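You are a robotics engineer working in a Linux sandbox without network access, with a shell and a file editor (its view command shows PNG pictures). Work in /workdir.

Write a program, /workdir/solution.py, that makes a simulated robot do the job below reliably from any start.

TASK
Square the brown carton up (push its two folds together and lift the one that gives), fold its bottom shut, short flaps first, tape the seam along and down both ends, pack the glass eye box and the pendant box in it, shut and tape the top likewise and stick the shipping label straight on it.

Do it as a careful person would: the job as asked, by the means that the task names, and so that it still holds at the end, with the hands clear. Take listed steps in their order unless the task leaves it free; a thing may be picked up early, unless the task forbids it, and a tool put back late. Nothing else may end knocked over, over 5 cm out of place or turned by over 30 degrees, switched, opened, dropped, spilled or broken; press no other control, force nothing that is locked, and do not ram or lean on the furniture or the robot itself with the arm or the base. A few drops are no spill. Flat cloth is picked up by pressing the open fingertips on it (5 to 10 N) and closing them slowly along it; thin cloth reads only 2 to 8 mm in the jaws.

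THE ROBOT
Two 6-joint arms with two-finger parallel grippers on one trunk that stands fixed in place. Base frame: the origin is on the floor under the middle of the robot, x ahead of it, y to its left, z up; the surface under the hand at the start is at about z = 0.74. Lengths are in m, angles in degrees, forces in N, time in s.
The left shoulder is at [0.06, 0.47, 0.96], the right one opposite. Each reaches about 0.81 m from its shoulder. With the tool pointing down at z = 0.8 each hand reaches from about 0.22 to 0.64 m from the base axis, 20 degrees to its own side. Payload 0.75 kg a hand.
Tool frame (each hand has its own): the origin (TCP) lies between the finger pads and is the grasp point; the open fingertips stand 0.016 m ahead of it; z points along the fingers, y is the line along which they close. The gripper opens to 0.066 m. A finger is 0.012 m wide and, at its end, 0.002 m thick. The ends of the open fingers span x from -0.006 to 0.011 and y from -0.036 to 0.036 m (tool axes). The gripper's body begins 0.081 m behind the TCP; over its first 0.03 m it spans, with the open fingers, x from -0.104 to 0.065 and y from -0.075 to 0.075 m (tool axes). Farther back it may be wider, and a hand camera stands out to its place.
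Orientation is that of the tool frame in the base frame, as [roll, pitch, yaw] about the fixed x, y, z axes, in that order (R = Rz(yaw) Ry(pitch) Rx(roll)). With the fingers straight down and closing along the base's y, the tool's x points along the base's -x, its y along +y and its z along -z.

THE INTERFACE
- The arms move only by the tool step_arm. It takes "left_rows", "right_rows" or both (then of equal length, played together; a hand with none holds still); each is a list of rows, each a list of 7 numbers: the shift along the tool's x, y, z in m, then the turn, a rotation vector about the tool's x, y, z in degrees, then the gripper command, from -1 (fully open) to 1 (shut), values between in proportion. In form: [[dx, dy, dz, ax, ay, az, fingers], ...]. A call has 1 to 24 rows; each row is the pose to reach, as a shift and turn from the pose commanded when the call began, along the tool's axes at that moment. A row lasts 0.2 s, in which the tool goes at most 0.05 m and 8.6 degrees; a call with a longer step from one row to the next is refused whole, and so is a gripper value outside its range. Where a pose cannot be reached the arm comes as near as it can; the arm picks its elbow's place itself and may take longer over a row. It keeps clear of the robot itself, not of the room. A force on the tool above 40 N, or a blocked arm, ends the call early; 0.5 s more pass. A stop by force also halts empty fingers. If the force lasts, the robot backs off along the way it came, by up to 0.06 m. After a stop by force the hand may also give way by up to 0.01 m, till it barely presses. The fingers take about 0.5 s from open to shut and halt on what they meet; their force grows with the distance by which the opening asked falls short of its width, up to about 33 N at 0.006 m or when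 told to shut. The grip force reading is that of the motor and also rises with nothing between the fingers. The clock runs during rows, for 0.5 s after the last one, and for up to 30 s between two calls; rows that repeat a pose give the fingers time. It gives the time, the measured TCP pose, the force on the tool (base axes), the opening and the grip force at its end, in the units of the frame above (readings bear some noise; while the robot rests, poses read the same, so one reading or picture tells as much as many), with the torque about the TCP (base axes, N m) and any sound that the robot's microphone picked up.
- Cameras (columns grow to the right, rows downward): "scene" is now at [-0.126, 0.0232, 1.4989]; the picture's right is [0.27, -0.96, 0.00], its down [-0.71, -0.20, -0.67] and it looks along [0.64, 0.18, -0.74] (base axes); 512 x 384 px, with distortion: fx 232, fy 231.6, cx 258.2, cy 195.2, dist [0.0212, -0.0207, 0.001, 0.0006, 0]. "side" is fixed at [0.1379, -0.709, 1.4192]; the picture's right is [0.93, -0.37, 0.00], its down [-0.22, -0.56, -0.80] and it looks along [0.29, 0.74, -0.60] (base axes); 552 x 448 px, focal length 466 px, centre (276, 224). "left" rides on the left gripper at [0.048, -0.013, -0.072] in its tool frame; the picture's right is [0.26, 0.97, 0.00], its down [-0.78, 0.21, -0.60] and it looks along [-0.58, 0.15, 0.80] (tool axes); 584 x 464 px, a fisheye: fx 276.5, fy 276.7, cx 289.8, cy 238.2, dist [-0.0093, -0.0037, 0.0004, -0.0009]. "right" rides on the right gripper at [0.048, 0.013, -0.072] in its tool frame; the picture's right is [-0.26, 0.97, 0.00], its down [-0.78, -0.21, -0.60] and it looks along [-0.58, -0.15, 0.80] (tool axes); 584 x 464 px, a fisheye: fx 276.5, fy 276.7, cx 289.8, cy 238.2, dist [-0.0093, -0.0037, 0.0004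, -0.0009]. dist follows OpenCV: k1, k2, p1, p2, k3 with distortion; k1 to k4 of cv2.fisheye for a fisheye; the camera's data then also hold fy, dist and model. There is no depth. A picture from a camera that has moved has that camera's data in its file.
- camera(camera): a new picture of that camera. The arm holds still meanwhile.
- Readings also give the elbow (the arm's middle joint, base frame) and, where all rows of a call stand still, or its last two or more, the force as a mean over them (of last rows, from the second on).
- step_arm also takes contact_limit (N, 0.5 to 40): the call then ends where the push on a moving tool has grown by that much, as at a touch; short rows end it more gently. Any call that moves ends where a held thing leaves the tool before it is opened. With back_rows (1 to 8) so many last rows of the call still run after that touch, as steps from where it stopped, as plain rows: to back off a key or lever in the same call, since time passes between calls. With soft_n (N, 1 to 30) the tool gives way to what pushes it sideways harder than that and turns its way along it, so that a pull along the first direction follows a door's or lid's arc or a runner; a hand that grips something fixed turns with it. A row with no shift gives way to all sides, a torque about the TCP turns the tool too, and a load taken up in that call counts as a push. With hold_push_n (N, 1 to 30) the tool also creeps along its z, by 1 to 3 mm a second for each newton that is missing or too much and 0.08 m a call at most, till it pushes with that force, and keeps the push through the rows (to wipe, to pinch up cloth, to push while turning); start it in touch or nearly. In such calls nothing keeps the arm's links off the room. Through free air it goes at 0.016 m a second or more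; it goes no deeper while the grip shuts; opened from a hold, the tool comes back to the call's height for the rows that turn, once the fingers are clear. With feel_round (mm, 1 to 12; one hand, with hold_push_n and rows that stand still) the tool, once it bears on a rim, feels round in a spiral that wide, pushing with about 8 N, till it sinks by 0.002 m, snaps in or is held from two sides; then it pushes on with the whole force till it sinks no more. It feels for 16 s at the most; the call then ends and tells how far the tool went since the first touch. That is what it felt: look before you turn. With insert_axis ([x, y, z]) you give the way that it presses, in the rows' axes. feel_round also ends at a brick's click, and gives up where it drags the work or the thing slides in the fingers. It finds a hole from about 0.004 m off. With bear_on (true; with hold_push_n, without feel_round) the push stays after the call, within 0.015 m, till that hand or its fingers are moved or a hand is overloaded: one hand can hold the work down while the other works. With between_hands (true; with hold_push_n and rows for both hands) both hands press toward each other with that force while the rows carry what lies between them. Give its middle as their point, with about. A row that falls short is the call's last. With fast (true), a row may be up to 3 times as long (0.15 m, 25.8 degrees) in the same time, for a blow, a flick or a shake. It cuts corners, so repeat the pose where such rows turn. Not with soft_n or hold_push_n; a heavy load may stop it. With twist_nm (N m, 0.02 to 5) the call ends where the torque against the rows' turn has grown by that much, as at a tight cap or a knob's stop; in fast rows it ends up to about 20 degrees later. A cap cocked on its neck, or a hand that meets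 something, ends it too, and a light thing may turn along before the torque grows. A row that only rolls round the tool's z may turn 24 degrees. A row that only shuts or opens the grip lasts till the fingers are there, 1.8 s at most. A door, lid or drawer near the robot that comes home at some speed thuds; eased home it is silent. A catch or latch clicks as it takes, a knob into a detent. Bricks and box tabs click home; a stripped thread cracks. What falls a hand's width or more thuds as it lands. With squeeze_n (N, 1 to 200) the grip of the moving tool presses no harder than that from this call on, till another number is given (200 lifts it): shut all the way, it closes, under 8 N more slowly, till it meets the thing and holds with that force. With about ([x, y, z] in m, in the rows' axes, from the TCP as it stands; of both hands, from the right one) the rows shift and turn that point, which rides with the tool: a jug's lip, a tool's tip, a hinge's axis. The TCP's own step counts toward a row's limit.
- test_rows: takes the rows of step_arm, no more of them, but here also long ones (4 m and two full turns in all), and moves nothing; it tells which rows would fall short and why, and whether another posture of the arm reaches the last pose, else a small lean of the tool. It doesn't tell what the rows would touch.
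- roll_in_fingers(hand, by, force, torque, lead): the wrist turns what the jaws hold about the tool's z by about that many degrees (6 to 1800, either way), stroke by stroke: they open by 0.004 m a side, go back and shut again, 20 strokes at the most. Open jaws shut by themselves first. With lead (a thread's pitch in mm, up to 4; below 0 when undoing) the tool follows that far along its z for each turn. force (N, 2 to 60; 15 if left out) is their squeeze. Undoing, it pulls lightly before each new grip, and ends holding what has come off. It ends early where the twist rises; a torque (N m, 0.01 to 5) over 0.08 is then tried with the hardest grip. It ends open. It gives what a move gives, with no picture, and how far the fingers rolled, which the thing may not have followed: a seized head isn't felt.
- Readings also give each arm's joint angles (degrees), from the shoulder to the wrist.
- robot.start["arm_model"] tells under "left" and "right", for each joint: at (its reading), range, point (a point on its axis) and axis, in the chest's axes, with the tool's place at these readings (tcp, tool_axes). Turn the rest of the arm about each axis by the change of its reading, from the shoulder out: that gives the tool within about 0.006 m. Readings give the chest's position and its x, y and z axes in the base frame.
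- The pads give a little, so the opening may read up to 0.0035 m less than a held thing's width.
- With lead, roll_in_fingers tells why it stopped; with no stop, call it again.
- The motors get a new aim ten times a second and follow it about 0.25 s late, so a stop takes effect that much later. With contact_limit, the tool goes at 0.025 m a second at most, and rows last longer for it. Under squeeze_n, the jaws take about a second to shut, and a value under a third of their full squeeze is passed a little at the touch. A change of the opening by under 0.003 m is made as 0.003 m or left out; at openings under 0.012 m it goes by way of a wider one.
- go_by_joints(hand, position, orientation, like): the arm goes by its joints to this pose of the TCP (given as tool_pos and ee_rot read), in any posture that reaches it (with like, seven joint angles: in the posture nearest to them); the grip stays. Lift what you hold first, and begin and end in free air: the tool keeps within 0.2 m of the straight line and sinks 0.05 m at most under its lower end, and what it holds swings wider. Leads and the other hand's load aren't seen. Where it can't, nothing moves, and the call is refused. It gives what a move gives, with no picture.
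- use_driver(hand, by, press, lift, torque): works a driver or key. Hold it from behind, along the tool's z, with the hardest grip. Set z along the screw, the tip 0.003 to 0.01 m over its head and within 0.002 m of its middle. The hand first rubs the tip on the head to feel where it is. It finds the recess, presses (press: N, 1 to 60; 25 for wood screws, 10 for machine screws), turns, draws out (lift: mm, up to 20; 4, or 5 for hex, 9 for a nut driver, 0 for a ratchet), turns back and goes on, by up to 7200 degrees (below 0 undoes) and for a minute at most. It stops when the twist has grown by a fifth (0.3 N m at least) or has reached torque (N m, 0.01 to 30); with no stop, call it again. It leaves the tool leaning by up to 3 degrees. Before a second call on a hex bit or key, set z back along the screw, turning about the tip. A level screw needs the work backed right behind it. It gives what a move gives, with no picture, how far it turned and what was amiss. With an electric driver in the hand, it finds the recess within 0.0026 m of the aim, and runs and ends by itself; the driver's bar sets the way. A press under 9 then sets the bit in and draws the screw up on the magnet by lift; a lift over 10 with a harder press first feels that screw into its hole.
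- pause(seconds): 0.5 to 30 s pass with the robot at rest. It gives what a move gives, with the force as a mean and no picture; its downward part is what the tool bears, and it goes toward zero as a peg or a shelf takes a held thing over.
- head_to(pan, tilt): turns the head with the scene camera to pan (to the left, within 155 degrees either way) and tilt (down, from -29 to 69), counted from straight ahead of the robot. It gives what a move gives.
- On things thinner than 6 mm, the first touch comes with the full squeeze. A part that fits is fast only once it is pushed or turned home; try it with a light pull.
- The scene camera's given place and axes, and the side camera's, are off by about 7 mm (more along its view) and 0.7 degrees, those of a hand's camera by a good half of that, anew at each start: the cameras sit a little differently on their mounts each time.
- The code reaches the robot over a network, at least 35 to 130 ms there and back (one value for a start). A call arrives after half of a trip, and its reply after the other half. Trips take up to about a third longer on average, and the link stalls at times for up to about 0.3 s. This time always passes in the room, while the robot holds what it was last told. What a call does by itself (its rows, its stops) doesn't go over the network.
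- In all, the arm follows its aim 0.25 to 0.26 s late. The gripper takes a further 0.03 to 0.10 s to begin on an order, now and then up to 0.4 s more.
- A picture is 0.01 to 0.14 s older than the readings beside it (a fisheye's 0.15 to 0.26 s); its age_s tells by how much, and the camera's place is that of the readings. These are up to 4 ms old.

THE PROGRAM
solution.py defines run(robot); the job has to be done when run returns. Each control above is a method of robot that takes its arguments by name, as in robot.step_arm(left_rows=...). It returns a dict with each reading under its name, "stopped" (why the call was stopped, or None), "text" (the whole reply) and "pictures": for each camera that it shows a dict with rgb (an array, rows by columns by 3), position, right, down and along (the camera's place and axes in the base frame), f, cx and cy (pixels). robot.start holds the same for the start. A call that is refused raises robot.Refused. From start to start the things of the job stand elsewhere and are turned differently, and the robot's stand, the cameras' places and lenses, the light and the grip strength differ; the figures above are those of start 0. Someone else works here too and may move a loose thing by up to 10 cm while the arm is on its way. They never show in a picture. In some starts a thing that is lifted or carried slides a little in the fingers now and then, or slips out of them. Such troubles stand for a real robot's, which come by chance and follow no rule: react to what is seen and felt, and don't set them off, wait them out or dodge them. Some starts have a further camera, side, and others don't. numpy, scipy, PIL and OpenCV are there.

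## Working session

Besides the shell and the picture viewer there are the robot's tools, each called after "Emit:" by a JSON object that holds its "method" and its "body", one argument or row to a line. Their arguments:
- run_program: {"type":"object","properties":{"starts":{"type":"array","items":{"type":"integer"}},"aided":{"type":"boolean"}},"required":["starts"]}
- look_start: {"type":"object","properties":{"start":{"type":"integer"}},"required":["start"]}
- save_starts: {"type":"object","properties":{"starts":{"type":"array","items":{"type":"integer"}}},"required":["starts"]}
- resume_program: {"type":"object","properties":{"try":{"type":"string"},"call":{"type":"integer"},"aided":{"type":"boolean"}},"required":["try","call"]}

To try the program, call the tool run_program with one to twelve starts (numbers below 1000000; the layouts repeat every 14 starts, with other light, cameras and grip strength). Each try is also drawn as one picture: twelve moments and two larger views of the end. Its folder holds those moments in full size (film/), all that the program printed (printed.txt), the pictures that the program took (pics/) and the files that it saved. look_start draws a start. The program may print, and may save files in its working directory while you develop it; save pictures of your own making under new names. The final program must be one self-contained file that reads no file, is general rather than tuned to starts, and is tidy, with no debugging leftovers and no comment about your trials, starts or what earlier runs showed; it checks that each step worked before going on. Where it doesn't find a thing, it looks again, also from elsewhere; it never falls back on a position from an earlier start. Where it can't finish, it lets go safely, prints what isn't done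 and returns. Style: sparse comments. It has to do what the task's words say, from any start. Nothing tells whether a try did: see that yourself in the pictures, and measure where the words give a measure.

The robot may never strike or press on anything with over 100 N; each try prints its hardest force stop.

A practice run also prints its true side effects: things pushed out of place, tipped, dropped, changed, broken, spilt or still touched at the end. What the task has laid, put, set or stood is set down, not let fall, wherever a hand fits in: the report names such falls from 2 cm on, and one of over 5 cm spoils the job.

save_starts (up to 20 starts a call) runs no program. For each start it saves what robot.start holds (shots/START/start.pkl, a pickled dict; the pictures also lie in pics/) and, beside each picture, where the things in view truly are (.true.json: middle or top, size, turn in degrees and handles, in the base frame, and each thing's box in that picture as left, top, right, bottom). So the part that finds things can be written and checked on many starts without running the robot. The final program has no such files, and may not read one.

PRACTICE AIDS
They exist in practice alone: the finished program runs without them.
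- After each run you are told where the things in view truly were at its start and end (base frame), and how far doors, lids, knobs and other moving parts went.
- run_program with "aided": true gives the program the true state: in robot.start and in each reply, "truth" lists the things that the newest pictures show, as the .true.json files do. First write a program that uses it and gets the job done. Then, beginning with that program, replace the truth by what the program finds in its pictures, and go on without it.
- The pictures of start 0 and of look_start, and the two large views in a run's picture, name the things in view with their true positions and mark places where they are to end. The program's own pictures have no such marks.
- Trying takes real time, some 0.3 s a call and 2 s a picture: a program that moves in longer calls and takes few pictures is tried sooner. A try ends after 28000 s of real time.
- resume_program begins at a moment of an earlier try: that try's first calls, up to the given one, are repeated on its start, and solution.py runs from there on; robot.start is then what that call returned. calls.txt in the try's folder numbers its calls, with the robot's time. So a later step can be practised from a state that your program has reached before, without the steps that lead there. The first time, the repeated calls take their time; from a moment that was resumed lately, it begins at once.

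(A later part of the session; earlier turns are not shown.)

```bash
cd /workdir; cat src/c_things.py; cat src/e_job.py
```

```text
# ---------------------------------------------------------------- the things

HALF_LONG, HALF_WIDE, WALL, CARD, FLAP = 0.1068, 0.0938, 0.086, 0.0035, 0.094
FLAPS = 'LRFK'  # the short flaps at -u and +u, the long ones at -v and +v


@dataclass
class Carton:
    """Own axes: u along the seam, v across it, w toward the end being worked on.

    That end faces up at pitch 0 and the robot at pitch 90. The walls meet at `shear` degrees.
    """
    centre: np.ndarray
    az: float
    pitch: float = 0.0
    shear: float = 90.0
    flaps: dict = field(default_factory=lambda: dict.fromkeys(FLAPS, 0.0))
    far_end_shut: bool = False

    @property
    def R(self):
        return rot(Z, self.az) @ rot(X, self.pitch)

    def at(self, u, v, w):
        """A point measured from the middle of the rim."""
        return self.centre + self.R @ [u, v, w + WALL / 2]

    def hinge(self, name, angle):
        """Middle of a flap's crease and the directions up the flap, to its inner side and along the crease."""
        slant = np.array([cos(self.shear), sin(self.shear), 0])
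        sign = -1 if name in 'LF' else 1
        if name in 'LR':
            middle, crease, outward = sign * HALF_LONG * X - 0.004 * Z, slant, sign * np.cross(slant, Z)
        else:
            middle, crease, outward = sign * HALF_WIDE * slant, X, sign * Y
        up, inner = Z * cos(angle) - outward * sin(angle), -outward * cos(angle) - Z * sin(angle)
        return self.at(*middle), self.R @ up, self.R @ inner, self.R @ crease

    def pinch(self, name, angle, aside, lean, grip, back=0.0, radius=0.074):
        """Jaws round a short flap, aside from its middle and leaning along its edge."""
        hinge, up, _, crease = self.hinge(name, angle)
        R = frame(crease * sin(lean) - up * cos(lean), np.cross(up, crease))
        return hinge + up * radius + crease * aside - back * R[:, 2], R, grip

    def push(self, name, angle, radius, aside, R, grip=SHUT, off=0.003):
        """Fingertip on the outer face of a flap."""
        hinge, up, inner, crease = self.hinge(name, angle)
        return by_tip(hinge + up * radius + crease * aside - inner * off, R, grip)

    def on_wall(self, toward, aside, gap, lift=0.0):
        """Open fingers against the wall that lies behind the heading `toward`, in the carton's axes."""
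        half = (HALF_WIDE if toward % 180 else HALF_LONG) + CARD / 2
        return by_tip(self.at(*rot(Z, toward) @ [-half - gap, aside, lift - 0.022]), self.R @ tool(toward, 28), OPEN)

    def on_corner(self, toward, gap, lift=0.0):
        """Open fingers astride the upright edge that lies behind the diagonal heading `toward`."""
        way = rot(Z, toward) @ X
        corner = -np.sign(way) * [HALF_LONG + CARD / 2, HALF_WIDE + CARD / 2, 0]
        return by_tip(self.at(*corner + (0.028 - gap) * way + (lift - 0.022) * Z), self.R @ tool(toward, 28), OPEN)

    def with_flaps(self, **angles):
        return replace(self, flaps={**self.flaps, **angles})

    def with_shear(self, shear):
        """The same carton lying on the same wall."""
        move = HALF_WIDE * np.array([cos(shear) - cos(self.shear), sin(shear) - sin(self.shear), 0])
        return replace(self, centre=self.centre + self.R @ move, shear=shear)

    def placed(self, xy, az):
        return replace(self, centre=np.array([xy[0], xy[1], self.centre[2]]), az=az)

    def panels(self):
        """Walls and flaps as (centre, axes, size)."""
        out = []
        for name in FLAPS:
            short = name in 'LR'
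            length = 2 * (HALF_WIDE if short else HALF_LONG)
            hinge, up, inner, crease = self.hinge(name, 0)
            middle = hinge - up * ((hinge - self.centre) @ up)
            out.append((middle, np.c_[up, inner, crease], (WALL, CARD, length + CARD)))
            for mirror, angle in ((np.eye(3), self.flaps[name]), (np.eye(3) - 2 * np.outer(up, up), 90 * self.far_end_shut)):
                hinge, *axes = self.hinge(name, angle)
                axes = np.column_stack(axes)
                out.append((middle + mirror @ (hinge + axes[:, 0] * FLAP / 2 - middle), mirror @ axes,
                            (FLAP, CARD, length - 0.009)))
        return out


@dataclass
class Block:
    """Something that stands on the table."""
    xy: np.ndarray
    yaw: float
    size: tuple

    def at(self, x, y, z):
        return np.array([*self.xy, TABLE]) + rot(Z, self.yaw) @ [x, y, z]

    def panels(self):
        return [(self.at(0, 0, self.size[2] / 2), rot(Z, self.yaw), self.size)]


class Gun(Block):
    def panels(self):
        handle = self.at(-0.092, -0.014, 0.029), rot(Z, self.yaw), (0.122, 0.024, 0.04)
        head = self.at(0.115, -0.03, 0.029), rot(Z, self.yaw), (0.077, 0.065, 0.058)
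        return [handle, head] + [(self.at(0.034, 0.008, 0.029), rot(Z, a), (0.108, 0.045, 0.058)) for a in (0, 45, 90, 135)]


class Feeder(Block):
    """Placed by the label, which sticks out over its near edge."""

    def panels(self):
        return [(self.at(0.026, 0, 0.0375), rot(Z, self.yaw), (0.118, 0.12, 0.075)),
                (self.at(0, 0, 0.074), rot(Z, self.yaw), (*self.size[:2], 0.002))]


LABEL = (0.114, 0.092, 0.075)
BOXES = {'pendant box': (0.13, 0.052, 0.04), 'glass eye box': (0.11, 0.055, 0.05)}
GUN = (0.307, 0.125, 0.058)
GUN_GRIP = (-0.06, -0.014, 0.025)
# Once lifted, the gun swings in the jaws till its handle rests on the hand.
ROLLER_IN_HAND, GUN_IN_HAND = np.array([-0.1613, -0.0381, 0.1233]), tool(0, 38).T
ROLLER = 0.011


# ---------------------------------------------------------------- the job

PARK = {h: (np.array([0.30, 0.33 * s, 1.05]), tool(-35 * s, 10), OPEN) for h, s in SIDE.items()}
FOLD_SPOT, FOLD_AZ = (0.39, -0.08), -88
TAPE_SPOT, TAPE_AZ = (0.385, -0.075), -45
FLIP_SPOT = (0.41, -0.075)
PACK_SPOT = (0.37, -0.06)
AJAR = jaws(0.052)
WALL_DIP, TOP_DIP = 30, 75
ON_WALL, ON_TOP = HALF_LONG + CARD / 2 + ROLLER, CARD / 2 + ROLLER


def both(poses):
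    """Turns a list of poses for both hands into a list for each hand."""
    return {hand: [pose[hand] for pose in poses] for hand in SIDE}


class Job:
    def __init__(self, robot):
        self.rig = Rig(robot)
        self.eyes = Eyes(self.rig)
        self.carton = None
        self.things = {}

    def look(self, **flaps):
        self.carton = self.eyes.carton(self.carton.with_flaps(**flaps))
        return self.carton

    def rise(self, *hands, height=1.02):
        arms = [self.rig.arms[h] for h in hands]
        self.rig.line(**{a.name: ([a.p[0], a.p[1] + 0.03 * SIDE[a.name], max(a.p[2], height)],) for a in arms})

    def park(self, *hands):
        for hand in hands:
            self.rig.bend_wrist(hand, up=False)
        self.rig.travel(**{hand: PARK[hand] for hand in hands})

    def room(self, hand, poses, carton, skip=None):
        """The least gap between the hand and the things at these poses; negative if out of reach."""
        arm = self.rig.arms[hand]
        if min(joint_margin(arm.joints(*pose[:2])) for pose in poses) < 5:
            return -1
        points = np.vstack([hand_points(*pose) for pose in poses])
        panels = [panel for name, thing in self.things.items() if name != skip for panel in thing.panels()]
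        gaps = [box_distance(points, *panel).min() for panel in panels]
        body = np.vstack([pose[0] + HAND_BODY @ pose[1].T for pose in poses])
        return min(gaps + [box_distance(body, *panel).min() for panel in carton.panels()])

    def survey(self):
        self.park(*SIDE)
        self.carton, self.things = self.eyes.survey()

    # ------------------------------------------------------------ squaring up and turning over

    def square_up(self, push=15):
        rig, carton = self.rig, self.carton
        Q, foot = rot(Z, carton.az), carton.with_shear(0).centre
        foot[2] = TABLE

        ground = dict.fromkeys(SIDE, 0.0)

        def left(u, z, push=0.0, tilt=8):
            p = foot + Q @ [u, -0.008, z + ground['left']]
            return by_tip(p + rig.left.give(p, push * Q[:, 0]), Q @ tool(0, tilt), SHUT)

        def right(u, z, push=0.0):
            """One finger against the edge of the fold and the other just above the upper wall."""
            p, R = foot + Q @ [u, -0.008, z + ground['right']], Q @ rot(Z, 30) @ rot(X, 17) @ tool(180, 0)
            return p + rig.right.give(p, -push * Q[:, 0]) - R @ [-0.0035, 0.033, 0.016], R, OPEN

        def opened(angle):
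            """Both hands on the folds, the carton moving to the right so that the left hand can lean out of its way."""
            along, force = np.interp(angle, (25, 65), (0, 0.09)), np.interp(angle, (18, 40, 60), (push, 5, 3))
            tilt = np.interp(angle, (30, 90), (8, 56))
            return dict(left=left(along - 0.1125, np.interp(tilt, (8, 45, 56), (0.002, 0.008, 0.016)), force, tilt),
                        right=right(along + 0.107 + 0.184 * cos(angle) + 0.004 * sin(angle), 0.184 * sin(angle) - 0.0065, force))

        rig.travel(left=left(-0.125, 0.12), right=right(0.305, 0.12))
        rig.line(left=left(-0.125, 0.025), right=right(0.305, 0.025))
        rig.line(step=0.008, left=left(-0.125, 0.008), right=right(0.305, 0.008))
        ground = {hand: rig.touch_down(hand) - pose(0, 0)[0][2] for hand, pose in (('left', left), ('right', right))}
        rig.line(step=0.008, left=left(-0.122, 0.002), right=right(0.303, 0.001))
        rig.line(step=0.004, left=left(-0.1125, 0.001), right=right(0.291, 0))
        rig.line(step=0.004, left=left(-0.1125, 0.001, 9), right=right(0.291, 0, 9))
        self.eyes.snap('scene', 'p')
        rig.move('right', right(0.29, 0.013, 9), step=0.003)
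        rig.line(step=0.003, hold=2, **opened(6))
        self.eyes.snap('scene', 'p')
        for a, b in ((7, 22), (22, 44), (44, 66), (66, 91)):
            rig.play(both([opened(angle) for angle in np.arange(a, b, 1.5)]))
            self.eyes.snap('scene', 'p')
        rig.touch_down('right')
        self.eyes.snap('scene', 'p')
        rig.shift('left', Q @ [-0.015, 0, 0], step=0.002)
        self.eyes.snap('scene', 'p')
        rig.shift('left', Q @ [-0.03, 0, 0.06])
        rig.shift('left', Q @ [-0.06, 0, 0.08])
        self.carton = replace(carton, centre=carton.centre + 0.09 * Q[:, 0]).with_shear(90)
        self.look()

    def near_flaps(self, carton, grip, bend=0, back=0.0):
        return {h: carton.pinch(name, -bend, 0.05, -18, grip, back, 0.07) for h, name in zip(SIDE, 'LR')}

    def take_near_flaps(self, *hands):
        rig, carton = self.rig, self.carton

        def poses(carton, grip, back=0.0):
            return {h: pose for h, pose in self.near_flaps(carton, grip, back=back).items() if h in hands}

        rig.travel(**poses(replace(carton, centre=carton.centre + 0.12 * Z), AJAR, 0.06))
        rig.line(**poses(carton, AJAR, 0.05))
        rig.line(step=0.01, **poses(carton, AJAR))
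        rig.grip(**dict.fromkeys(hands, SHUT))

    def set_creases(self):
        """Holds the carton folded past square for a while, so that it does not spring back flat."""
        rig = self.rig
        self.take_near_flaps('left')
        self.look()
        rig.shift('right', self.carton.R @ [0.05, 0.004, 0], step=0.006)
        rig.shift('right', self.carton.R @ [0.04, 0.09, 0])
        self.look()
        self.take_near_flaps('right')
        self.look()
        self.carton = carton = replace(self.carton.with_shear(90), centre=self.carton.with_shear(90).centre + 0.008 * Z)
        square = self.near_flaps(carton, SHUT)
        rig.line(step=0.004, **square)

        def folded(shear):
            inward = carton.R[:, 0] * HALF_LONG * (1 - sin(shear))
            return dict(left=(square['left'][0] + inward - 2 * HALF_LONG * cos(shear) * Z,), right=(square['right'][0] - inward,))

        way = [folded(shear) for shear in np.arange(90, 141, 5)]
        rig.play(both(way))
        self.eyes.snap('scene', 'p')
        rig.pause(12)
        rig.play(both(way[::-1]))
        self.look()

    def stand_up(self, spot, az):
        """Turns the end that the hands hold upward."""
        rig, carton = self.rig, self.carton
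        start, way = carton.centre[2], []
        below = WALL / 2 + (2 * CARD if carton.far_end_shut else FLAP)
        for t in np.linspace(0, 1, 5)[1:]:
            height = mix(start, TABLE + HALF_WIDE + 0.02, t)
            way.append(self.near_flaps(replace(carton, centre=np.array([*carton.centre[:2], height])), SHUT))
        for t in np.linspace(0, 1, 25)[1:]:
            pitch = 90 * (1 - t)
            height = TABLE + 0.02 + below * cos(pitch) + HALF_WIDE * sin(pitch)
            now = replace(carton, centre=np.array([*mix(carton.centre[:2], spot, t), height]), pitch=pitch,
                          az=mix(carton.az, az, t))
            way.append(self.near_flaps(now, SHUT, 42 * min(1, 1.5 * t)))
        rig.play(both(way))
        now.centre[2] = TABLE + below - 0.001
        rig.line(step=0.005, **self.near_flaps(now, SHUT, 42))
        rig.line(**self.near_flaps(now, SHUT, 24))
        rig.line(hold=2, **self.near_flaps(now, AJAR, 22))
        self.carton = now
        self.look(L=-21, R=-21)

    def flip(self):
        """Squeezes the end walls between the fingertips and lays the carton down, open end toward the robot."""
        rig, carton = self.rig, self.carton

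        def hands(carton, gap):
            return {h: by_tip(carton.at(-s * (HALF_LONG + CARD / 2 + gap), -0.045, -WALL / 2),
                              carton.R @ rot(X, 45) @ tool(90 - 90 * s, 90), OPEN) for h, s in SIDE.items()}

        for hand in SIDE:
            rig.bend_wrist(hand, up=True)
        rig.travel(**hands(replace(carton, centre=carton.centre + 0.12 * Z), 0.025))
        rig.line(**hands(carton, 0.02))
        rig.line(step=0.006, **hands(carton, -0.012))
        self.eyes.snap('scene', 'p')
        way = [hands(replace(carton, centre=carton.centre + 0.02 * t * Z), -0.012) for t in (0.25, 0.5, 0.75, 1)]
        for t in np.linspace(0, 1, 25)[1:]:
            height = TABLE + 0.02 + (WALL / 2 + FLAP) * cos(90 * t) + HALF_WIDE * sin(90 * t)
            now = replace(carton, centre=np.array([*mix(carton.centre[:2], FLIP_SPOT, t), height]), pitch=-90 * t)
            way.append(hands(now, -0.012))
        rig.play(both(way))
        self.eyes.snap('scene', 'p')
        now.centre[2] = TABLE + HALF_WIDE
        rig.line(step=0.005, **hands(now, -0.012))
        rig.line(step=0.008, **hands(now, 0.025))
        self.rise(*SIDE)
        self.park(*SIDE)
        self.carton = Carton(now.centre, now.az, 90, far_end_shut=True)
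        self.look()

    # ------------------------------------------------------------ folding

    def fold_short_flaps(self):
        rig, carton = self.rig, self.carton

        def hands(carton, left, right, grip, back=0.0):
            return dict(left=carton.pinch('L', left, 0.03, 0, grip, back), right=carton.pinch('R', right, 0.04, 36, grip, back))

        left, right = carton.flaps['L'], carton.flaps['R']
        if carton.far_end_shut:
< truncated lines 328-341 >
...5 - angle) / 75
            return carton.R @ rot(Y, 15 * rest) @ tool(-90, 1 + 12 * rest)

        rig.move('right', carton.push('R', 22, 0.19, 0.016, rig.right.R, AJAR, 0.04))
        rig.travel(right=carton.push('R', 22, 0.15, 0.016, upright(20), SHUT, 0.04))
        rig.follow('right', [carton.push('R', t, 0.07, 0.016, upright(t)) for t in np.linspace(0, 95, 14)])
        carton = self.look(R=92)
        rig.move('left', carton.pinch('L', -21, 0.03, 0, AJAR), hold=2)
        rig.shift('left', 0.02 * Y - 0.05 * rig.left.R[:, 2])
        R = carton.R @ tool(0, 48)
        rig.move('left', carton.push('L', -21, 0.13, 0.008, R, off=0.03))
        rig.follow('left', [carton.push('L', t, 0.075 - 0.025 * max(0, t / 95), 0.008, R) for t in np.linspace(-42, 95, 18)])
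        carton = self.look(L=85)

        # The right hand spreads its fingers over both flaps.
        way = []
        for t in np.linspace(0, 1, 8):
            R = carton.R @ rot(Y, 7 * np.sqrt(abs(sin(180 * t)))) @ tool(-90, 1 + 11 * t)
            way.append(by_tip(carton.at(0.036, 0.016, -0.008) - R[:, 1] * 0.033 * t, R, 1 - 2 * t))
        rig.follow('right', way + way[-1:] * 2)
        rig.shift('left', carton.R @ [-0.04, 0, 0.03])
        rig.shift('left', carton.R @ [-0.04, 0, 0.04])
        self.look(L=90, R=95)

    def crease(self, hand, name, pinch, angle):
        """Bends a flap in a pinch, which leaves the light carton where it is, and lets it go at rest."""
        rig, start = self.rig, self.carton.flaps[name]
        rig.travel(**{hand: pinch(start, AJAR, 0.05)})
        rig.move(hand, pinch(start, AJAR), step=0.012)
        rig.grip(**{hand: SHUT})
        way = (*np.arange(start, angle, 4.5), *[angle] * 4, *np.arange(angle, 0.55 * angle, -5))
        rig.play({hand: [pinch(t, SHUT) for t in way]})
        rig.move(hand, pinch(angle / 2, AJAR), hold=2)
        rig.move(hand, pinch(angle / 2, AJAR, 0.055))
        return self.look(**{name: angle / 2})

    def fold_long_flaps(self):
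        rig, carton = self.rig, self.carton
        carton = self.crease('left', 'F', lambda t, grip, back=0.0: carton.pinch('F', t, -0.089, 70, grip, back, 0.07), 78)

        def near(angle):
            rest = (90 - angle) / 90
            return carton.R @ rot(X, 8 * rest) @ tool(0, 42 + 8 * rest)

        rig.travel(left=carton.push('F', 18, 0.075, -0.135, near(18), AJAR))
        rig.follow('left', [carton.push('F', t, 0.07, -0.075, near(t)) for t in np.linspace(18, 98, 14)])
        carton = self.look(F=90)

        def far_pinch(angle, grip, back=0.0):
            p, R, _ = carton.pinch('K', angle, 0.076, -9, grip, back, 0.078)
            return p, R @ rot(Z, 180), grip

        rig.move('right', by_tip(carton.at(0.035, 0.016, 0.03), carton.R @ rot(Y, 12) @ tool(-90, 8), SHUT), step=0.015)
        rig.move('right', by_tip(carton.at(0.08, 0.02, 0.125), carton.R @ rot(Y, 25) @ tool(-110, 0)))
        carton = self.crease('right', 'K', far_pinch, 57)

        def far(angle):
            rest = (90 - angle) / 90
            return carton.R @ rot(X, -14 * rest) @ tool(180, 22 + 16 * rest)

        rig.move('right', carton.push('K', 8, 0.135, 0.075, far(8), AJAR))
        rig.follow('right', [carton.push('K', t, 0.075 - 0.012 * t / 90, 0.066, far(t)) for t in np.linspace(8, 97, 16)])
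        carton = self.look(K=90)

        # The right hand spreads its fingers over the seam, and the left one takes its place.
        way = []
        for t in np.linspace(0, 1, 8):
            R = carton.R @ rot(X, -8 * np.sqrt(abs(sin(180 * t)))) @ tool(180, 22 + 13 * t)
            way.append(by_tip(carton.at(0.07, 0.033, -0.005) + R[:, 1] * 0.033 * t, R, 1 - 2 * t))
        rig.follow('right', way + way[-1:] * 2)
        self.seat()

    # ------------------------------------------------------------ turning the shut carton

    def holder(self, height, tilt=5):
        """The open left hand astride the seam."""
        return by_tip(self.carton.at(-0.074, 0, height), self.carton.R @ tool(40, tilt), OPEN)

    def seat(self):
        rig = self.rig
        rig.move('left', (rig.left.true_pose()[0] + 0.018 * Z,))
        self.look()
        rig.move('left', self.holder(0.018))
        rig.press('left', self.holder(-0.004), 0.011)

    def drag(self, spot, az, force):
        """Takes the carton along between both hands."""
        rig, carton = self.rig, self.carton
        goal = carton.placed(spot, az)
        count = 1 + int(max(abs(az - carton.az) / 3.5, np.linalg.norm(goal.centre - carton.centre) / 0.008))
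        way = []
        for t in [*np.arange(1, count + 1) / count, 1, 1]:
            Q, poses = rot(Z, t * (az - carton.az)), {}
            for hand, arm in rig.arms.items():
                offset = Q @ (arm.p - carton.centre)
                p = mix(carton.centre, goal.centre, t) + offset
                motion = goal.centre - carton.centre + np.radians(az - carton.az) * np.cross(Z, offset)
                poses[hand] = p + arm.give(p, min(1, t * count / 3) * force * unit(motion)), Q @ arm.R
            way.append(poses)
        rig.play(both(way))
        self.carton = goal
        return self.look()

    def to_tape_spot(self):
        rig = self.rig
        rig.shift('right', self.carton.R @ [0.02, 0, 0.05])
        rig.travel(right=self.carton.on_wall(90, -0.06, 0.025, 0.07))
        rig.move('right', self.carton.on_wall(90, -0.06, 0.02))
        rig.move('right', self.carton.on_wall(90, -0.06, 0), step=0.01)
        for _ in range(3):
            if self.drag(TAPE_SPOT, TAPE_AZ, 4).az > TAPE_AZ - 3:
                break
            rig.line(left=(rig.left.true_pose()[0] - 0.011 * Z,), right=self.carton.on_wall(90, -0.06, 0))
        rig.line(left=(rig.left.true_pose()[0] - 0.011 * Z,), right=self.carton.on_wall(90, -0.06, 0.02))
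        rig.shift('right', 0.07 * Z)
        self.look()

    def slide_to(self, spot, az):
        """Turns the taped carton in strokes, its corners between the open hands."""
        rig = self.rig

        def hands(carton, toward, gap, lift=0.0, squeeze=0.0):
            poses = {}
            for hand, side in (('left', toward), ('right', toward + 180)):
                p, R, grip = carton.on_corner(side, gap, lift)
                poses[hand] = p + rig.arms[hand].give(p, squeeze * carton.R @ rot(Z, side) @ X), R, grip
            return poses

        for _ in range(6):
            carton = self.carton
            todo = az - carton.az
            if abs(todo) < 3 and np.linalg.norm(carton.centre[:2] - spot) < 0.012:
                break
            facing = wrap(carton.az + 45, 90, -79 - 4 * np.sign(todo))
            toward, stroke = facing - carton.az, np.clip(facing + todo, -128, -30) - facing
            rig.travel(**hands(replace(carton, az=-135), 45, 0.04, 0.07))
            rig.travel(**hands(carton, toward, 0.025, 0.06))
            rig.line(**hands(carton, toward, 0.02))
            rig.line(step=0.008, **hands(carton, toward, 0, squeeze=5))
            count = 2 + int(max(abs(stroke) / 3.5, np.linalg.norm(carton.centre[:2] - spot) / 0.008))
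            way = [carton.placed(mix(carton.centre[:2], spot, t), carton.az + t * stroke) for t in np.linspace(0, 1, count)]
            rig.play(both([hands(now, toward, 0, squeeze=5) for now in way + way[-1:]]))
            rig.line(step=0.012, **hands(way[-1], toward, 0.02))
            rig.line(**hands(way[-1], toward, 0.025, 0.06))
            self.carton = way[-1]
            self.look()
        self.carton.az = wrap(self.carton.az, 180, -70)

    def half_turn(self):
        self.slide_to(TAPE_SPOT, TAPE_AZ - 180)
        self.rise('right')
        self.park('right')
        self.rig.travel(left=self.holder(0.03))
        self.seat()

    # ------------------------------------------------------------ taping

    def gun_grasp(self, gun, lift=0.0, grip=None):
        p = gun.at(*GUN_GRIP)
        tilts = [t for t in range(26, -1, -2) if all(
            (q := self.rig.right.joints(p + z * Z, tool(gun.yaw, t))) is not None and q[4] > 12 for z in (0, 0.1))]
        if not tilts:
            raise Trouble('the tape gun is out of reach')
        return p + lift * Z, tool(gun.yaw, tilts[0]), grip

    def take_gun(self):
        rig, gun = self.rig, self.things['gun']
        self.rise('right')
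        rig.travel(right=self.gun_grasp(gun, 0.14, AJAR))
        gun = self.things['gun'] = self.eyes.gun(gun)
        rig.settle('right', self.gun_grasp(gun, 0.04))
        rig.settle('right', self.gun_grasp(gun), step=0.01)
        rig.grip(hold=4, right=SHUT)
        rig.shift('right', 0.04 * Z, step=0.008)
        rig.shift('right', [-0.03, 0, 0.24], step=0.025)
        self.check_gun()

    def check_gun(self):
        if self.rig.right.width < 0.012:
            raise Trouble('the tape gun slipped out of the hand')

    def put_gun_back(self):
        rig, gun = self.rig, self.things['gun']
        rig.travel(pace=0.5, right=self.gun_grasp(gun, 0.28))
        rig.move('right', self.gun_grasp(gun, 0.07))
        rig.settle('right', self.gun_grasp(gun), step=0.01)
        rig.grip(hold=2, right=AJAR)
        rig.shift('right', 0.14 * Z)

    def roller(self, u, w, dip):
        """The right hand's pose with the roller's axle at (u, w) over the seam and the gun dipping by `dip`."""
        R = self.carton.R @ rot(Y, 180 - dip) @ rot(X, 90) @ GUN_IN_HAND.T
        sag = mix(self.sag[WALL_DIP], self.sag[TOP_DIP], (dip - WALL_DIP) / (TOP_DIP - WALL_DIP))
        return self.carton.at(u, 0, w) - R @ self.nose - sag, R, SHUT

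    def roll(self, *corners, step=0.008):
        way = []
        for a, b in zip((self.corner, *corners), corners):
            count = 1 + int(max(np.hypot(a[0] - b[0], a[1] - b[1]) / step, abs(a[2] - b[2]) / 2.5))
            way += [self.roller(*mix(a, b, i / count)) for i in range(1, count + 1)]
        self.corner = corners[-1]
        self.rig.play({'right': way})
        self.check_gun()

    def weigh_gun(self):
        """Notes how far the roller hangs off its aim."""
        arm = self.rig.right
        p, R = arm.true_pose()
        self.sag[self.corner[2]] = p - arm.p + (R - arm.R) @ self.nose
        self.roll(self.corner)

    def bring_gun(self):
        rig = self.rig
        self.nose, self.sag = ROLLER_IN_HAND, dict.fromkeys((WALL_DIP, TOP_DIP), -0.012 * Z)
        self.corner = (0.12, 0.08, TOP_DIP)
        rig.travel(pace=0.5, right=self.roller(*self.corner))
        self.roll((0.09, 0.05, TOP_DIP))
        self.look()
        p, R = rig.right.true_pose()
        self.nose = R.T @ (self.eyes.roller(self.carton, p + R @ self.nose) - p)
        self.weigh_gun()
        self.roll((ON_WALL + 0.035, 0.04, 50), (ON_WALL + 0.025, -0.048, WALL_DIP), step=0.014)
        self.roll((ON_WALL + 0.015, -0.045, WALL_DIP))
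        self.weigh_gun()

    def lay_tape(self):
        """Rolls a strip up the right end wall and along the seam to past its middle."""
        rig, pressed = self.rig, ON_WALL - 0.026
        for w in np.arange(-0.046, -0.025, 0.004):
            self.roll((ON_WALL + 0.004, w, WALL_DIP), step=0.012)
            self.roll((pressed, w, WALL_DIP), step=0.012)
            self.peek('press')
            if 'rip' in rig.heard:
                break
        else:
            raise Trouble('the tape did not take on the end wall')
        self.roll((pressed, 0.004, WALL_DIP), (pressed, ON_TOP + 0.008, 42), step=0.005)
        self.peek('hop')
        self.roll((pressed, ON_TOP - 0.011, 55), step=0.005)
        self.peek('down')
        self.roll((pressed - 0.015, ON_TOP - 0.013, TOP_DIP), (0.025, ON_TOP - 0.013, TOP_DIP))
        self.peek('top')
        rig.shift('left', self.carton.R @ [-0.01, 0, 0.03])
        rig.shift('left', self.carton.R @ [-0.12, 0, 0.06])
        self.roll((-0.03, ON_TOP - 0.013, TOP_DIP))
        self.peek('end')
        self.roll((-0.03, 0.05, TOP_DIP), (0.10, 0.06, TOP_DIP), step=0.012)
        if 'snap' not in rig.heard:
            raise Trouble('the tape did not tear off')
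        self.roll((0.16, 0.11, 60), step=0.014)

    # ------------------------------------------------------------ packing

    def pack(self, name, slot, lean):
        rig, arm = self.rig, self.rig.left
        box = self.things[name]
        height = box.size[2] - 0.014

        def grasp(box, flip, lift=0.0, grip=OPEN):
            return box.at(0, 0, height + lift), tool(box.yaw + flip, 14), grip

        flip = max((0, 180), key=lambda flip: self.room('left', [grasp(box, flip, z) for z in (0, 0.05, 0.1, 0.2)], self.carton, name))
        rig.travel(left=grasp(box, flip, 0.2))
        rig.move('left', grasp(box, flip, 0.06))
        box = self.eyes.box(name, box)
        rig.settle('left', grasp(box, flip, 0.035))
        rig.settle('left', grasp(box, flip), step=0.008)
        rig.move('left', (None, None, SHUT), hold=6, squeeze_n=12)
        rig.shift('left', 0.22 * Z, step=0.025)
        carton = self.look()

        def inside(lift, ahead=0.0):
            R = carton.R @ rot(Y, -lean) @ tool(90, 14)
            return carton.at(slot, ahead, height + lift - WALL + 0.027 * sin(lean)), R

        rig.travel(left=(carton.at(-0.04, -0.005, 0.16), carton.R @ tool(90, 14)))
        rig.move('left', inside(0.14, -0.005))
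        rig.move('left', inside(0.02, -0.005), step=0.012)
        rig.move('left', inside(0, -0.005), step=0.005)
        self.look()
        rig.grip(left=OPEN)
        rig.move('left', inside(0.14, -0.005), step=0.015)
        rig.move('left', (carton.at(-0.08, 0, 0.16), carton.R @ tool(90, 14)), squeeze_n=200)
        del self.things[name]
        self.look()

    def clear_of_flaps(self):
        self.rig.line(**{h: (arm.p - 0.06 * arm.R[:, 2] - 0.02 * X + 0.01 * SIDE[h] * Y,) for h, arm in self.rig.arms.items()})
        self.park(*SIDE)
        self.look()

    def steps(self):
        def shut_and_tape(end):
            piece = [self.take_gun, self.bring_gun, self.lay_tape, self.put_gun_back]
            return [(f'folding the {end} shut', step) for step in (self.fold_short_flaps, self.fold_long_flaps)] + [
                (f'taping the {end}', step) for step in (self.to_tape_spot, *piece, self.half_turn, *piece)]

        return [('squaring the carton up', self.survey),
                ('squaring the carton up', self.square_up),
                ('squaring the carton up', self.set_creases),
                ('folding the bottom shut', lambda: self.stand_up(FOLD_SPOT, FOLD_AZ)),
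                *shut_and_tape('bottom'),
                ('packing the boxes', lambda: (self.slide_to(TAPE_SPOT, -90), self.park(*SIDE))),
                ('packing the boxes', self.flip),
                ('packing the boxes', lambda: (self.take_near_flaps(*SIDE), self.stand_up(PACK_SPOT, -90), self.clear_of_flaps())),
                ('packing the boxes', lambda: self.pack('pendant box', 0.036, 14)),
                ('packing the boxes', lambda: self.pack('glass eye box', -0.036, 0)),
                *shut_and_tape('top')]
```

```bash
cd /workdir; sed -n 197,218p src/e_job.py; cat src/z_dev.py; cat src/dry.py; cat src/mk.py; cat src/sub.py src/xh.py src/x1.py; cat lg
```

```text
        def hands(carton, left, right, grip, back=0.0):
            return dict(left=carton.pinch('L', left, 0.03, 0, grip, back), right=carton.pinch('R', right, 0.04, 36, grip, back))

        left, right = carton.flaps['L'], carton.flaps['R']
        if carton.far_end_shut:
            rig.travel(**hands(carton, left, right, AJAR, 0.06))
        rig.line(step=0.015, **hands(carton, left, right, AJAR))
        rig.grip(left=SHUT, right=SHUT)
        carton = carton.placed(FOLD_SPOT, FOLD_AZ)
        rig.line(step=0.01, **hands(replace(carton, centre=carton.centre + 0.003 * Z), -28, -22, SHUT))
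        rig.line(**hands(replace(carton, centre=carton.centre - 0.002 * Z), -30, -22, SHUT))
        rig.play({'right': [hands(carton, -30, t, SHUT)['right'] for t in (*np.linspace(-22, 46, 14), *np.linspace(46, 22, 6))]})
        rig.grip(hold=2, right=AJAR)
        rig.shift('right', -0.06 * rig.right.R[:, 2])
        self.carton = carton
        carton = self.look(L=-30, R=20)

        def upright(angle):
            rest = (95 - angle) / 75
            return carton.R @ rot(Y, 15 * rest) @ tool(-90, 1 + 12 * rest)

        rig.move('right', carton.push('R', 22, 0.19, 0.016, rig.right.R, AJAR, 0.04))

# ================= dev harness
import pickle, traceback, os
np.set_printoptions(precision=3, suppress=True, linewidth=170)
LOG = open('log.txt', 'w')
def log(*a): print(*a, file=LOG, flush=True)
class Proxy:
    def __init__(s, robot, n=0, T=None):
        s.r = robot; s.n = n; s.T = dict(T or {}); s.start = s.o = robot.start; s.Refused = robot.Refused; s.upd(s.o); s.dry = type(robot).__name__ == 'Fake'
    def upd(s, o):
        s.o = o
        for t in o.get('truth', []): s.T[t['name']] = t
    def __getattr__(s, k):
        f = getattr(s.r, k)
        def g(**kw):
            s.n += 1; o = f(**kw); s.upd(o); return o
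        return g
_play = Rig.play
def play(s, paths, **kw):
    try: return _play(s, paths, **kw)
    finally:
      if s.robot.n>=CFG.get('quiet',0):
        line = f"{s.robot.n} {s.robot.o.get('clock',0):.0f}s"
        for h in paths:
            a = s.arms[h]; p, R = a.true_pose(); i = lambda v: ','.join(str(int(round(x))) for x in v)
            line += f" {h[0]}({i(a.p*1000)}) e{i((p-a.p)*1000)} r{np.linalg.norm(rotvec(R@a.R.T)):.0f} F{i(a.force)} w{a.width*1000:.1f}"
        why = s.robot.o.get('stopped')
        log(line, s.heard.replace('heard:', '#')[:60], why[:110] if why else '')
Rig.play = play
def true_carton(T, guess):
    g = lambda n: T['brown carton ' + n]
    L, Rr = np.array(g('left wall')['centre']), np.array(g('right wall')['centre'])
    c = replace(guess, centre=(L + Rr) / 2, az=wrap(heading(Rr - L), 180, guess.az))
    swapped = abs(wrap(c.az - heading(Rr - L))) > 90
    end = 'top' if guess.far_end_shut else 'bottom'
    names = dict(L='left', R='right', F='back' if guess.far_end_shut else 'front', K='front' if guess.far_end_shut else 'back')
    if swapped: names = dict(L=names['R'], R=names['L'], F=names['K'], K=names['F'])
    c.flaps = {k: g(f'{v} {end} flap')['now'] for k, v in names.items()}
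    c.shear = g('left wall')['now']
    return c
def true_block(T, n):
    if n == 'label feeder':
        t = T['shipping label']; return Feeder(np.array(t['centre'][:2]), t['yaw'] + 90, LABEL)
    return (Gun if 'gun' in n else Block)(np.array(T[n]['centre'][:2]), T[n]['yaw'], tuple(T[n]['size']))
def show(c): return f"({c.centre[0]*1000:.0f},{c.centre[1]*1000:.0f},{c.centre[2]*1000:.0f}) az{c.az:.1f} sh{c.shear:.1f} " + ' '.join(f'{k}{v:.0f}' for k, v in c.flaps.items())
class TrueEyes:
    def __init__(s, rig): s.rig = rig; s.r = rig.robot
    def snap(s, cam='scene', *info):
        o = s.r.camera(camera=cam)
        if info[:1] == ('p',) and not s.r.dry: t = s.r.T; log('  PEEK', s.r.n, t['brown carton']['centre'], t['brown carton']['yaw'], t['brown carton']['tilt'], 'sh', t['brown carton left wall']['now'])
        if not s.r.dry: pickle.dump((o['pictures'][cam], dict(s.r.T), info, {h: (a.q, a.cal, a.reading, a.width) for h, a in s.rig.arms.items()}), open(f'see{s.r.n:03d}.pkl', 'wb'))
    def survey(s):
        s.snap(); T = s.r.T; c = T['brown carton']
        carton = Carton(np.array([*c['centre'][:2], TABLE + CARD / 2]), c['yaw'], 90, 0).with_shear(2)
        if 'red tape gun' not in T: s.snap('right')
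        return carton, {'gun': true_block(T, 'red tape gun'), 'feeder': true_block(T, 'label feeder'), **{n: true_block(T, n) for n in BOXES}}
    def carton(s, guess):
        s.snap('scene', vars(guess))
        if s.r.dry: return guess
        c = true_carton(s.r.T, guess); log('  SEE', s.r.n, show(c), 'foot', np.round(np.array(s.r.T['brown carton']['centre']) * 1000), 'tilt', s.r.T['brown carton']['tilt'])
        if abs(c.shear - guess.shear) > 25 or abs(wrap(s.r.T['brown carton']['tilt'] - 90 + guess.pitch, 180)) > 25: raise Trouble('DEV: carton off')
        if guess.shear == 90 and guess.pitch == 0: c.shear = 90
        if guess.pitch == 0: c.centre[2] = guess.centre[2]
        return c
    def roller(s, carton, guess):
        s.snap('scene', 'gun')
        return guess if s.r.dry else carton.at(*true_roller(s.r.T, carton)[0] / 1000)
    def gun(s, guess):
        s.snap('right'); return true_block(s.r.T, 'red tape gun')
    def box(s, name, guess):
        s.snap('left'); b = true_block(s.r.T, name); b.yaw = wrap(b.yaw, 180, guess.yaw); return b
if CFG.get('truth', True): Eyes = TrueEyes
_touch = Rig.touch_down
def touch(s, hand, **k):
    if not s.robot.dry: return _touch(s, hand, **k)
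    s.shift(hand, -0.008 * Z); return s.arms[hand].p[2]
Rig.touch_down = touch
def state(job):
    plain = lambda x: x and (type(x).__name__, vars(x))
    return dict(n=job.rig.robot.n, T=job.rig.robot.T, arms={h: vars(a) for h, a in job.rig.arms.items()}, carton=plain(job.carton), things={k: plain(v) for k, v in job.things.items()},
                more={k: v for k, v in vars(job).items() if k not in ('rig', 'eyes', 'carton', 'things')}, eyes={k: v for k, v in vars(job.eyes).items() if k not in ('rig', 'r', 'robot')})
def run(robot):
    st = pickle.load(open('/workdir/runs/' + CFG['state'], 'rb')) if CFG.get('state') else None
    r = Proxy(robot, *((st['n'], st['T']) if st else ())); job = Job(r); first = CFG.get('first', 0)
    if st:
        mk = lambda x: x and globals()[x[0]](**x[1])
        for h, a in job.rig.arms.items(): vars(a).update(st['arms'][h])
        job.carton = mk(st['carton']); job.things = {k: mk(v) for k, v in st['things'].items()}; vars(job).update(st['more']); vars(job.eyes).update(st['eyes']); first = CFG.get('first', st['step'])
    elif not r.dry and CFG.get('truth', True):
        cal = pickle.load(open('/workdir/dev/cal.pkl', 'rb'))[CFG['start']]
        for h, a in job.rig.arms.items(): a.cal = cal[h]; a.aim_here()
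    if r.dry: robot.job = job
    try:
        steps = job.steps()
        for i in range(first, min(len(steps), CFG.get('last', 99) + 1)):
            log('STEP', i, steps[i][1].__name__)
            if r.dry: robot.step = f'{i}:{steps[i][1].__name__}'
            steps[i][1]()
            pickle.dump(dict(state(job), step=i + 1), open(f'after{i}.pkl', 'wb')); log('SAVED', f'after{i}', 'call', r.n)
        if 'extra' in globals(): extra(job)
    except Exception as e:
        where = [f'{f.name}:{f.lineno}' for f in traceback.extract_tb(e.__traceback__)][1:]
        log('ERROR', repr(e)[:200], *where)
        if r.dry: print('ERROR', robot.step, repr(e)[:200], *where)
def true_roller(T, c):
    g = T['red tape gun']; loc = lambda x: c.R.T @ (np.array(x) - c.at(0, 0, 0)) * 1000
    C, H = loc(g['centre']), loc(g['handles'][0]); d = H - C
    dip = np.degrees(np.arctan2(d[2], d[0])) - 10.3
    x, y = np.array([-cos(dip), 0, -sin(dip)]), np.array([sin(dip), 0, -cos(dip)])
    true = C + 142.5 * x - 51.5 * y; true[1] = C[1] - d[1] * 1.5
    return true, dip
def _peek(job, tag=''):
    h = job.rig.heard; gun_log(job, tag); job.rig.heard = h
Job.peek = _peek
def gun_log(job, tag='', cam='scene'):
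    r = job.rig.robot; job.eyes.snap(cam, 'gun')
    if r.dry: return
    c = true_carton(r.T, job.carton); g = r.T['red tape gun']; a = job.rig.right; p, R = a.true_pose()
    loc = lambda x: c.R.T @ (np.array(x) - c.at(0, 0, 0)) * 1000
    true, dip = true_roller(r.T, c)
    G = c.R.T @ R @ GUN_IN_HAND; nose = getattr(job, 'nose', ROLLER_IN_HAND); model = loc(p + R @ nose); cmd = loc(a.p + a.R @ nose)
    i = lambda v: ','.join(str(int(round(t))) for t in v)
    log(f"  GUN {r.n} {tag} true {i(true)} dip{dip:.0f} | model {i(model)} | cmd {i(cmd)} | j1 {(a.q - a.joints(a.p, a.R))[0]:.1f} F{i(c.R.T@a.force)} w{a.width*1000:.1f} c{i(c.centre[:2]*1000)} az{c.az:.0f} F{c.flaps['F']:.0f} K{c.flaps['K']:.0f}", job.rig.heard[7:30])
    return true / 1000
#!/usr/bin/env python3
import sys,os,pickle,json,glob,numpy as np
os.makedirs('/workdir/tmp/dry',exist_ok=True); os.chdir('/workdir/tmp/dry')
G={'__name__':'__main__'}; exec(compile(open(sys.argv[2]).read(),'solution.py','exec'),G); globals().update({k:v for k,v in G.items() if not k.startswith('__')})
start=int(sys.argv[1]); G['Eyes']=G['TrueEyes']
GUNS={0:(0.474,-0.426,10),1:(0.58,-0.384,-1),3:(0.574,-0.44,9)}
if os.path.exists('/workdir/src/guns.json'): GUNS.update({int(k):v for k,v in json.load(open('/workdir/src/guns.json')).items()})
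GP=np.vstack([box_points(np.array([-153,-25,-15]),np.array([-31,-3,15]),20),[(34+54*cos(a),8+54*sin(a),z) for a in range(0,360,20) for z in (-29,29)],[(142.5+11*cos(a),-51.5+11*sin(a),z) for a in range(0,360,45) for z in (-27,27)]])/1000-[0.1425,-0.0515,0.002]
class Fake:
    class Refused(Exception): pass
    def __init__(s):
        s.o=pickle.load(open(f'/workdir/shots/{start}/start.pkl','rb')); s.T={}; s.worst={}; s.step=''
        for f in glob.glob(f'/workdir/shots/{start}/pics/*.true.json'):
            for t in json.load(open(f))['things']: s.T[t['name']]=t
        if 'red tape gun' not in s.T:
            g=GUNS.get(start,GUNS[0]); s.T['red tape gun']={'name':'red tape gun','centre':[g[0],g[1],0.769],'size':[0.307,0.125,0.058],'yaw':g[2]}
        s.raw={h:(np.array(s.o[h+'_tool_pos']),Rotation.from_euler('xyz',s.o[h+'_ee_rot'],degrees=True).as_matrix()) for h in SIDE}; s.g={h:-1 for h in SIDE}; s.n=0
        if CFG.get('state'):
            st=pickle.load(open('/workdir/runs/'+CFG['state'],'rb')); s.raw={h:a['sent'] for h,a in st['arms'].items()}; s.g={h:a['grip'] for h,a in st['arms'].items()}; s.T.update(st['T']); s.n=st['n']
        s.up={h:bool(CFG.get('state')) and st['arms'][h]['wrist_up'] for h in SIDE}; s.q={h:inverse(h,*s.raw[h],s.up[h]) for h in SIDE}; s.rows=0; s.start=s.read(); s.n-=1
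    def read(s,why=None):
        s.n+=1; o=dict(s.o); o.update(stopped=why,text='heard: rip snap',truth=list(s.T.values()),clock=s.rows*0.2+s.n*0.6)
        for h,(p,R) in s.raw.items():
            q=s.q[h]+(s.sag(h) if hasattr(s,'job') else 0); p,R=forward(h,q)[:2]
            o[h+'_tool_pos']=p; o[h+'_ee_rot']=Rotation.from_matrix(R).as_euler('xyz',degrees=True); o[h+'_joint angles']=np.insert(q,2,0); o[h+'_width']=max(0.033*(1-s.g[h]),0.022)
        o['pictures']={c:None for c in('left','right','scene','side')}
        return o
    def sag(s,h):
        tcp,_,e,w=forward(h,s.q[h]); load=sum(k*np.hypot(*(a-shoulder(h))[:2]) for k,a in((8.8,e),(8.8,w),(4.9,tcp))); return np.array([0,0.15+0.1*load,0.5,0,0,0])
    def note(s,k,v,lim):
        if v<lim and v<s.worst.get((s.step,k),(99,))[0]: s.worst[s.step,k]=(v,s.n+1)
    def step_arm(s,**kw):
        P={}; n=len(kw.get('left_rows') or kw.get('right_rows')); base=dict(s.raw); job=s.job; s.rows+=n
        for i in range(n):
            for h in SIDE:
                if h+'_rows' in kw:
                    r=kw[h+'_rows'][i]; p0,R0=base[h]; p=p0+R0@r[:3]; R=R0@turn(r[3:6]); w=rotvec(s.raw[h][1].T@R)
                    if np.linalg.norm(p-s.raw[h][0])>0.05 or np.linalg.norm(w)>8.6: s.note(h+' ROWLONG',-1,0)
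                    s.raw[h]=(p,R); s.g[h]=r[6]; q=inverse(h,p,R,s.up[h])
                    s.note(h+' jump',-np.abs(q-s.q[h]).max(),-22); s.q[h]=q
                    s.note(h+' j6',abs(q[4]),8); s.note(h+' j4',q[2],24); s.note(h+' j5',175-abs(q[3]),6); s.note(h+' j7',175-abs(q[5]),6)
                a=job.rig.arms[h]; p,R=a.pose(s.q[h]+s.sag(h)); P[h]=hand_points(p,R,s.g[h]); w=forward(h,s.q[h])[3]
                held=h=='right' and s.g[h]==1 and any(k in s.step for k in('gun','tape')) and p[2]>0.83 and 'spot' not in s.step
                if held: P[h]=np.vstack([P[h],p+R@ROLLER_IN_HAND+GP@(R@GUN_IN_HAND).T])
                if h+'_rows' not in kw: continue
                s.note(h+' table',(P[h][:,2].min()-0.74)*1000,6); s.note(h+' platform',1000*box_distance(np.vstack([P[h],w-[0,0,0.03]]),[-0.11,0,0.733],np.eye(3),[0.6,1.4,0.2]).min(),10)
                for k,t in job.things.items():
                    if not(h=='right' and k=='gun' and any(z in s.step for z in('gun','lay'))): s.note(h+' '+k,1000*min(box_distance(P[h],*b).min() for b in t.panels()),8)
                if 'leaflet' in s.T: t=s.T['leaflet']; s.note(h+' leaflet',1000*box_distance(P[h],t['centre'],rot(Z,t['yaw']),t['size']).min(),8)
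                if job.carton and CFG.get('cc'): s.note(h+' body-carton',1000*min(box_distance(P[h][:len(HAND_BODY)],*b).min() for b in job.carton.panels()),5)
            if np.linalg.norm(s.raw['left'][0]-s.raw['right'][0])<0.45: s.note('hands',1000*np.linalg.norm(P['left'][:,None]-P['right'],axis=-1).min(),18)
            if 'contact_limit' in kw and i==n*45//100: return s.read(f"stopped in row {i+1} (x): row's line")
        return s.read()
    def go_by_joints(s,hand,position,orientation,like):
        s.up[hand]=like[5]<0; s.raw[hand]=np.array(position),Rotation.from_euler('xyz',orientation,degrees=True).as_matrix(); s.q[hand]=inverse(hand,*s.raw[hand],s.up[hand]); return s.read()
    def camera(s,camera): return s.read()
    def pause(s,seconds): return s.read()
    def head_to(s,**k): return s.read()
f=Fake(); G['run'](f); out={}
for (st,k),(v,n) in f.worst.items(): out.setdefault(st,[]).append(f'{k.replace("left","L").replace("right","R")}={v:.0f}@{n}')
print(f'[{start}] calls {f.n} t {f.rows*0.2+f.n*0.6:.0f}',*[f"\n  {st}: "+', '.join(v) for st,v in out.items()])
#!/usr/bin/env python3
# mk.py key=value ... : dev build into solution.py (start=, state=run/afterN.pkl, first=, last=, extra=file, truth=0, dry=0,1,..)
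import sys,os,glob
cfg={}
for a in sys.argv[1:]:
    k,v=a.split('='); cfg[k]=int(v) if v.lstrip('-').isdigit() else v
src=''.join(open(f).read() for f in sorted(glob.glob('/workdir/src/[a-g]_*.py')))
src+=f'\nCFG={cfg!r}\n'+open('/workdir/src/z_dev.py').read()
if 'extra' in cfg: src+=open('/workdir/src/xh.py').read()+open('/workdir/src/'+cfg['extra']).read()
open(cfg.get('out','/workdir/solution.py'),'w').write(src)
if 'dry' in cfg:
    for s in (range(14) if cfg['dry']=='all' else str(cfg['dry']).split(',')): os.system(f"python3 /workdir/src/dry.py {s} {cfg.get('out','/workdir/solution.py')}")
def sub(f,a,b,n=1):
    f='/workdir/src/'+f; s=open(f).read(); assert s.count(a)>=1,(f,a); open(f,'w').write(s.replace(a,b) if n==0 else s.replace(a,b,n))
def between(f,a,b,new):
    f='/workdir/src/'+f; s=open(f).read(); i=s.index(a); j=s.index(b,i); open(f,'w').write(s[:i]+new+s[j:])
def helpers(job):
    rig=job.rig; off=np.zeros(3)
    def pose(u,w,dip):
        p,R,g=job.roller(u,w,dip); return p+job.carton.R@off,R,g
    def go(u,w,dip,tag='',step=0.012,look=True,fix=0):
        rig.move('right',pose(u,w,dip),step=step,swing=2.5)
        if look:
            t=gun_log(job,tag)
            if fix and t is not None: off[:]+=fix*(np.array([u,0,w])-t)
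    return go,off,pose,HALF_LONG+CARD/2+ROLLER,ROLLER+CARD/2
def extra(job):
    rig=job.rig; c=job.carton; job.park('left'); job.rise('right')
    p=c.at(0.24,-0.04,0.10); R=tool(c.az+150,35); rig.travel(right=(p,R,OPEN)); job.eyes.snap('right'); job.eyes.snap('scene')
    job.park('right'); job.eyes.snap('side')
#!/bin/bash
# lg [pattern] : newest run's log
d=${RUN:-$(ls -dt /workdir/runs/*/ | head -1)}; echo $d; grep -E "${1:-.}" $d/log.txt | cut -c1-${W:-150} | tail -${N:-200}
```

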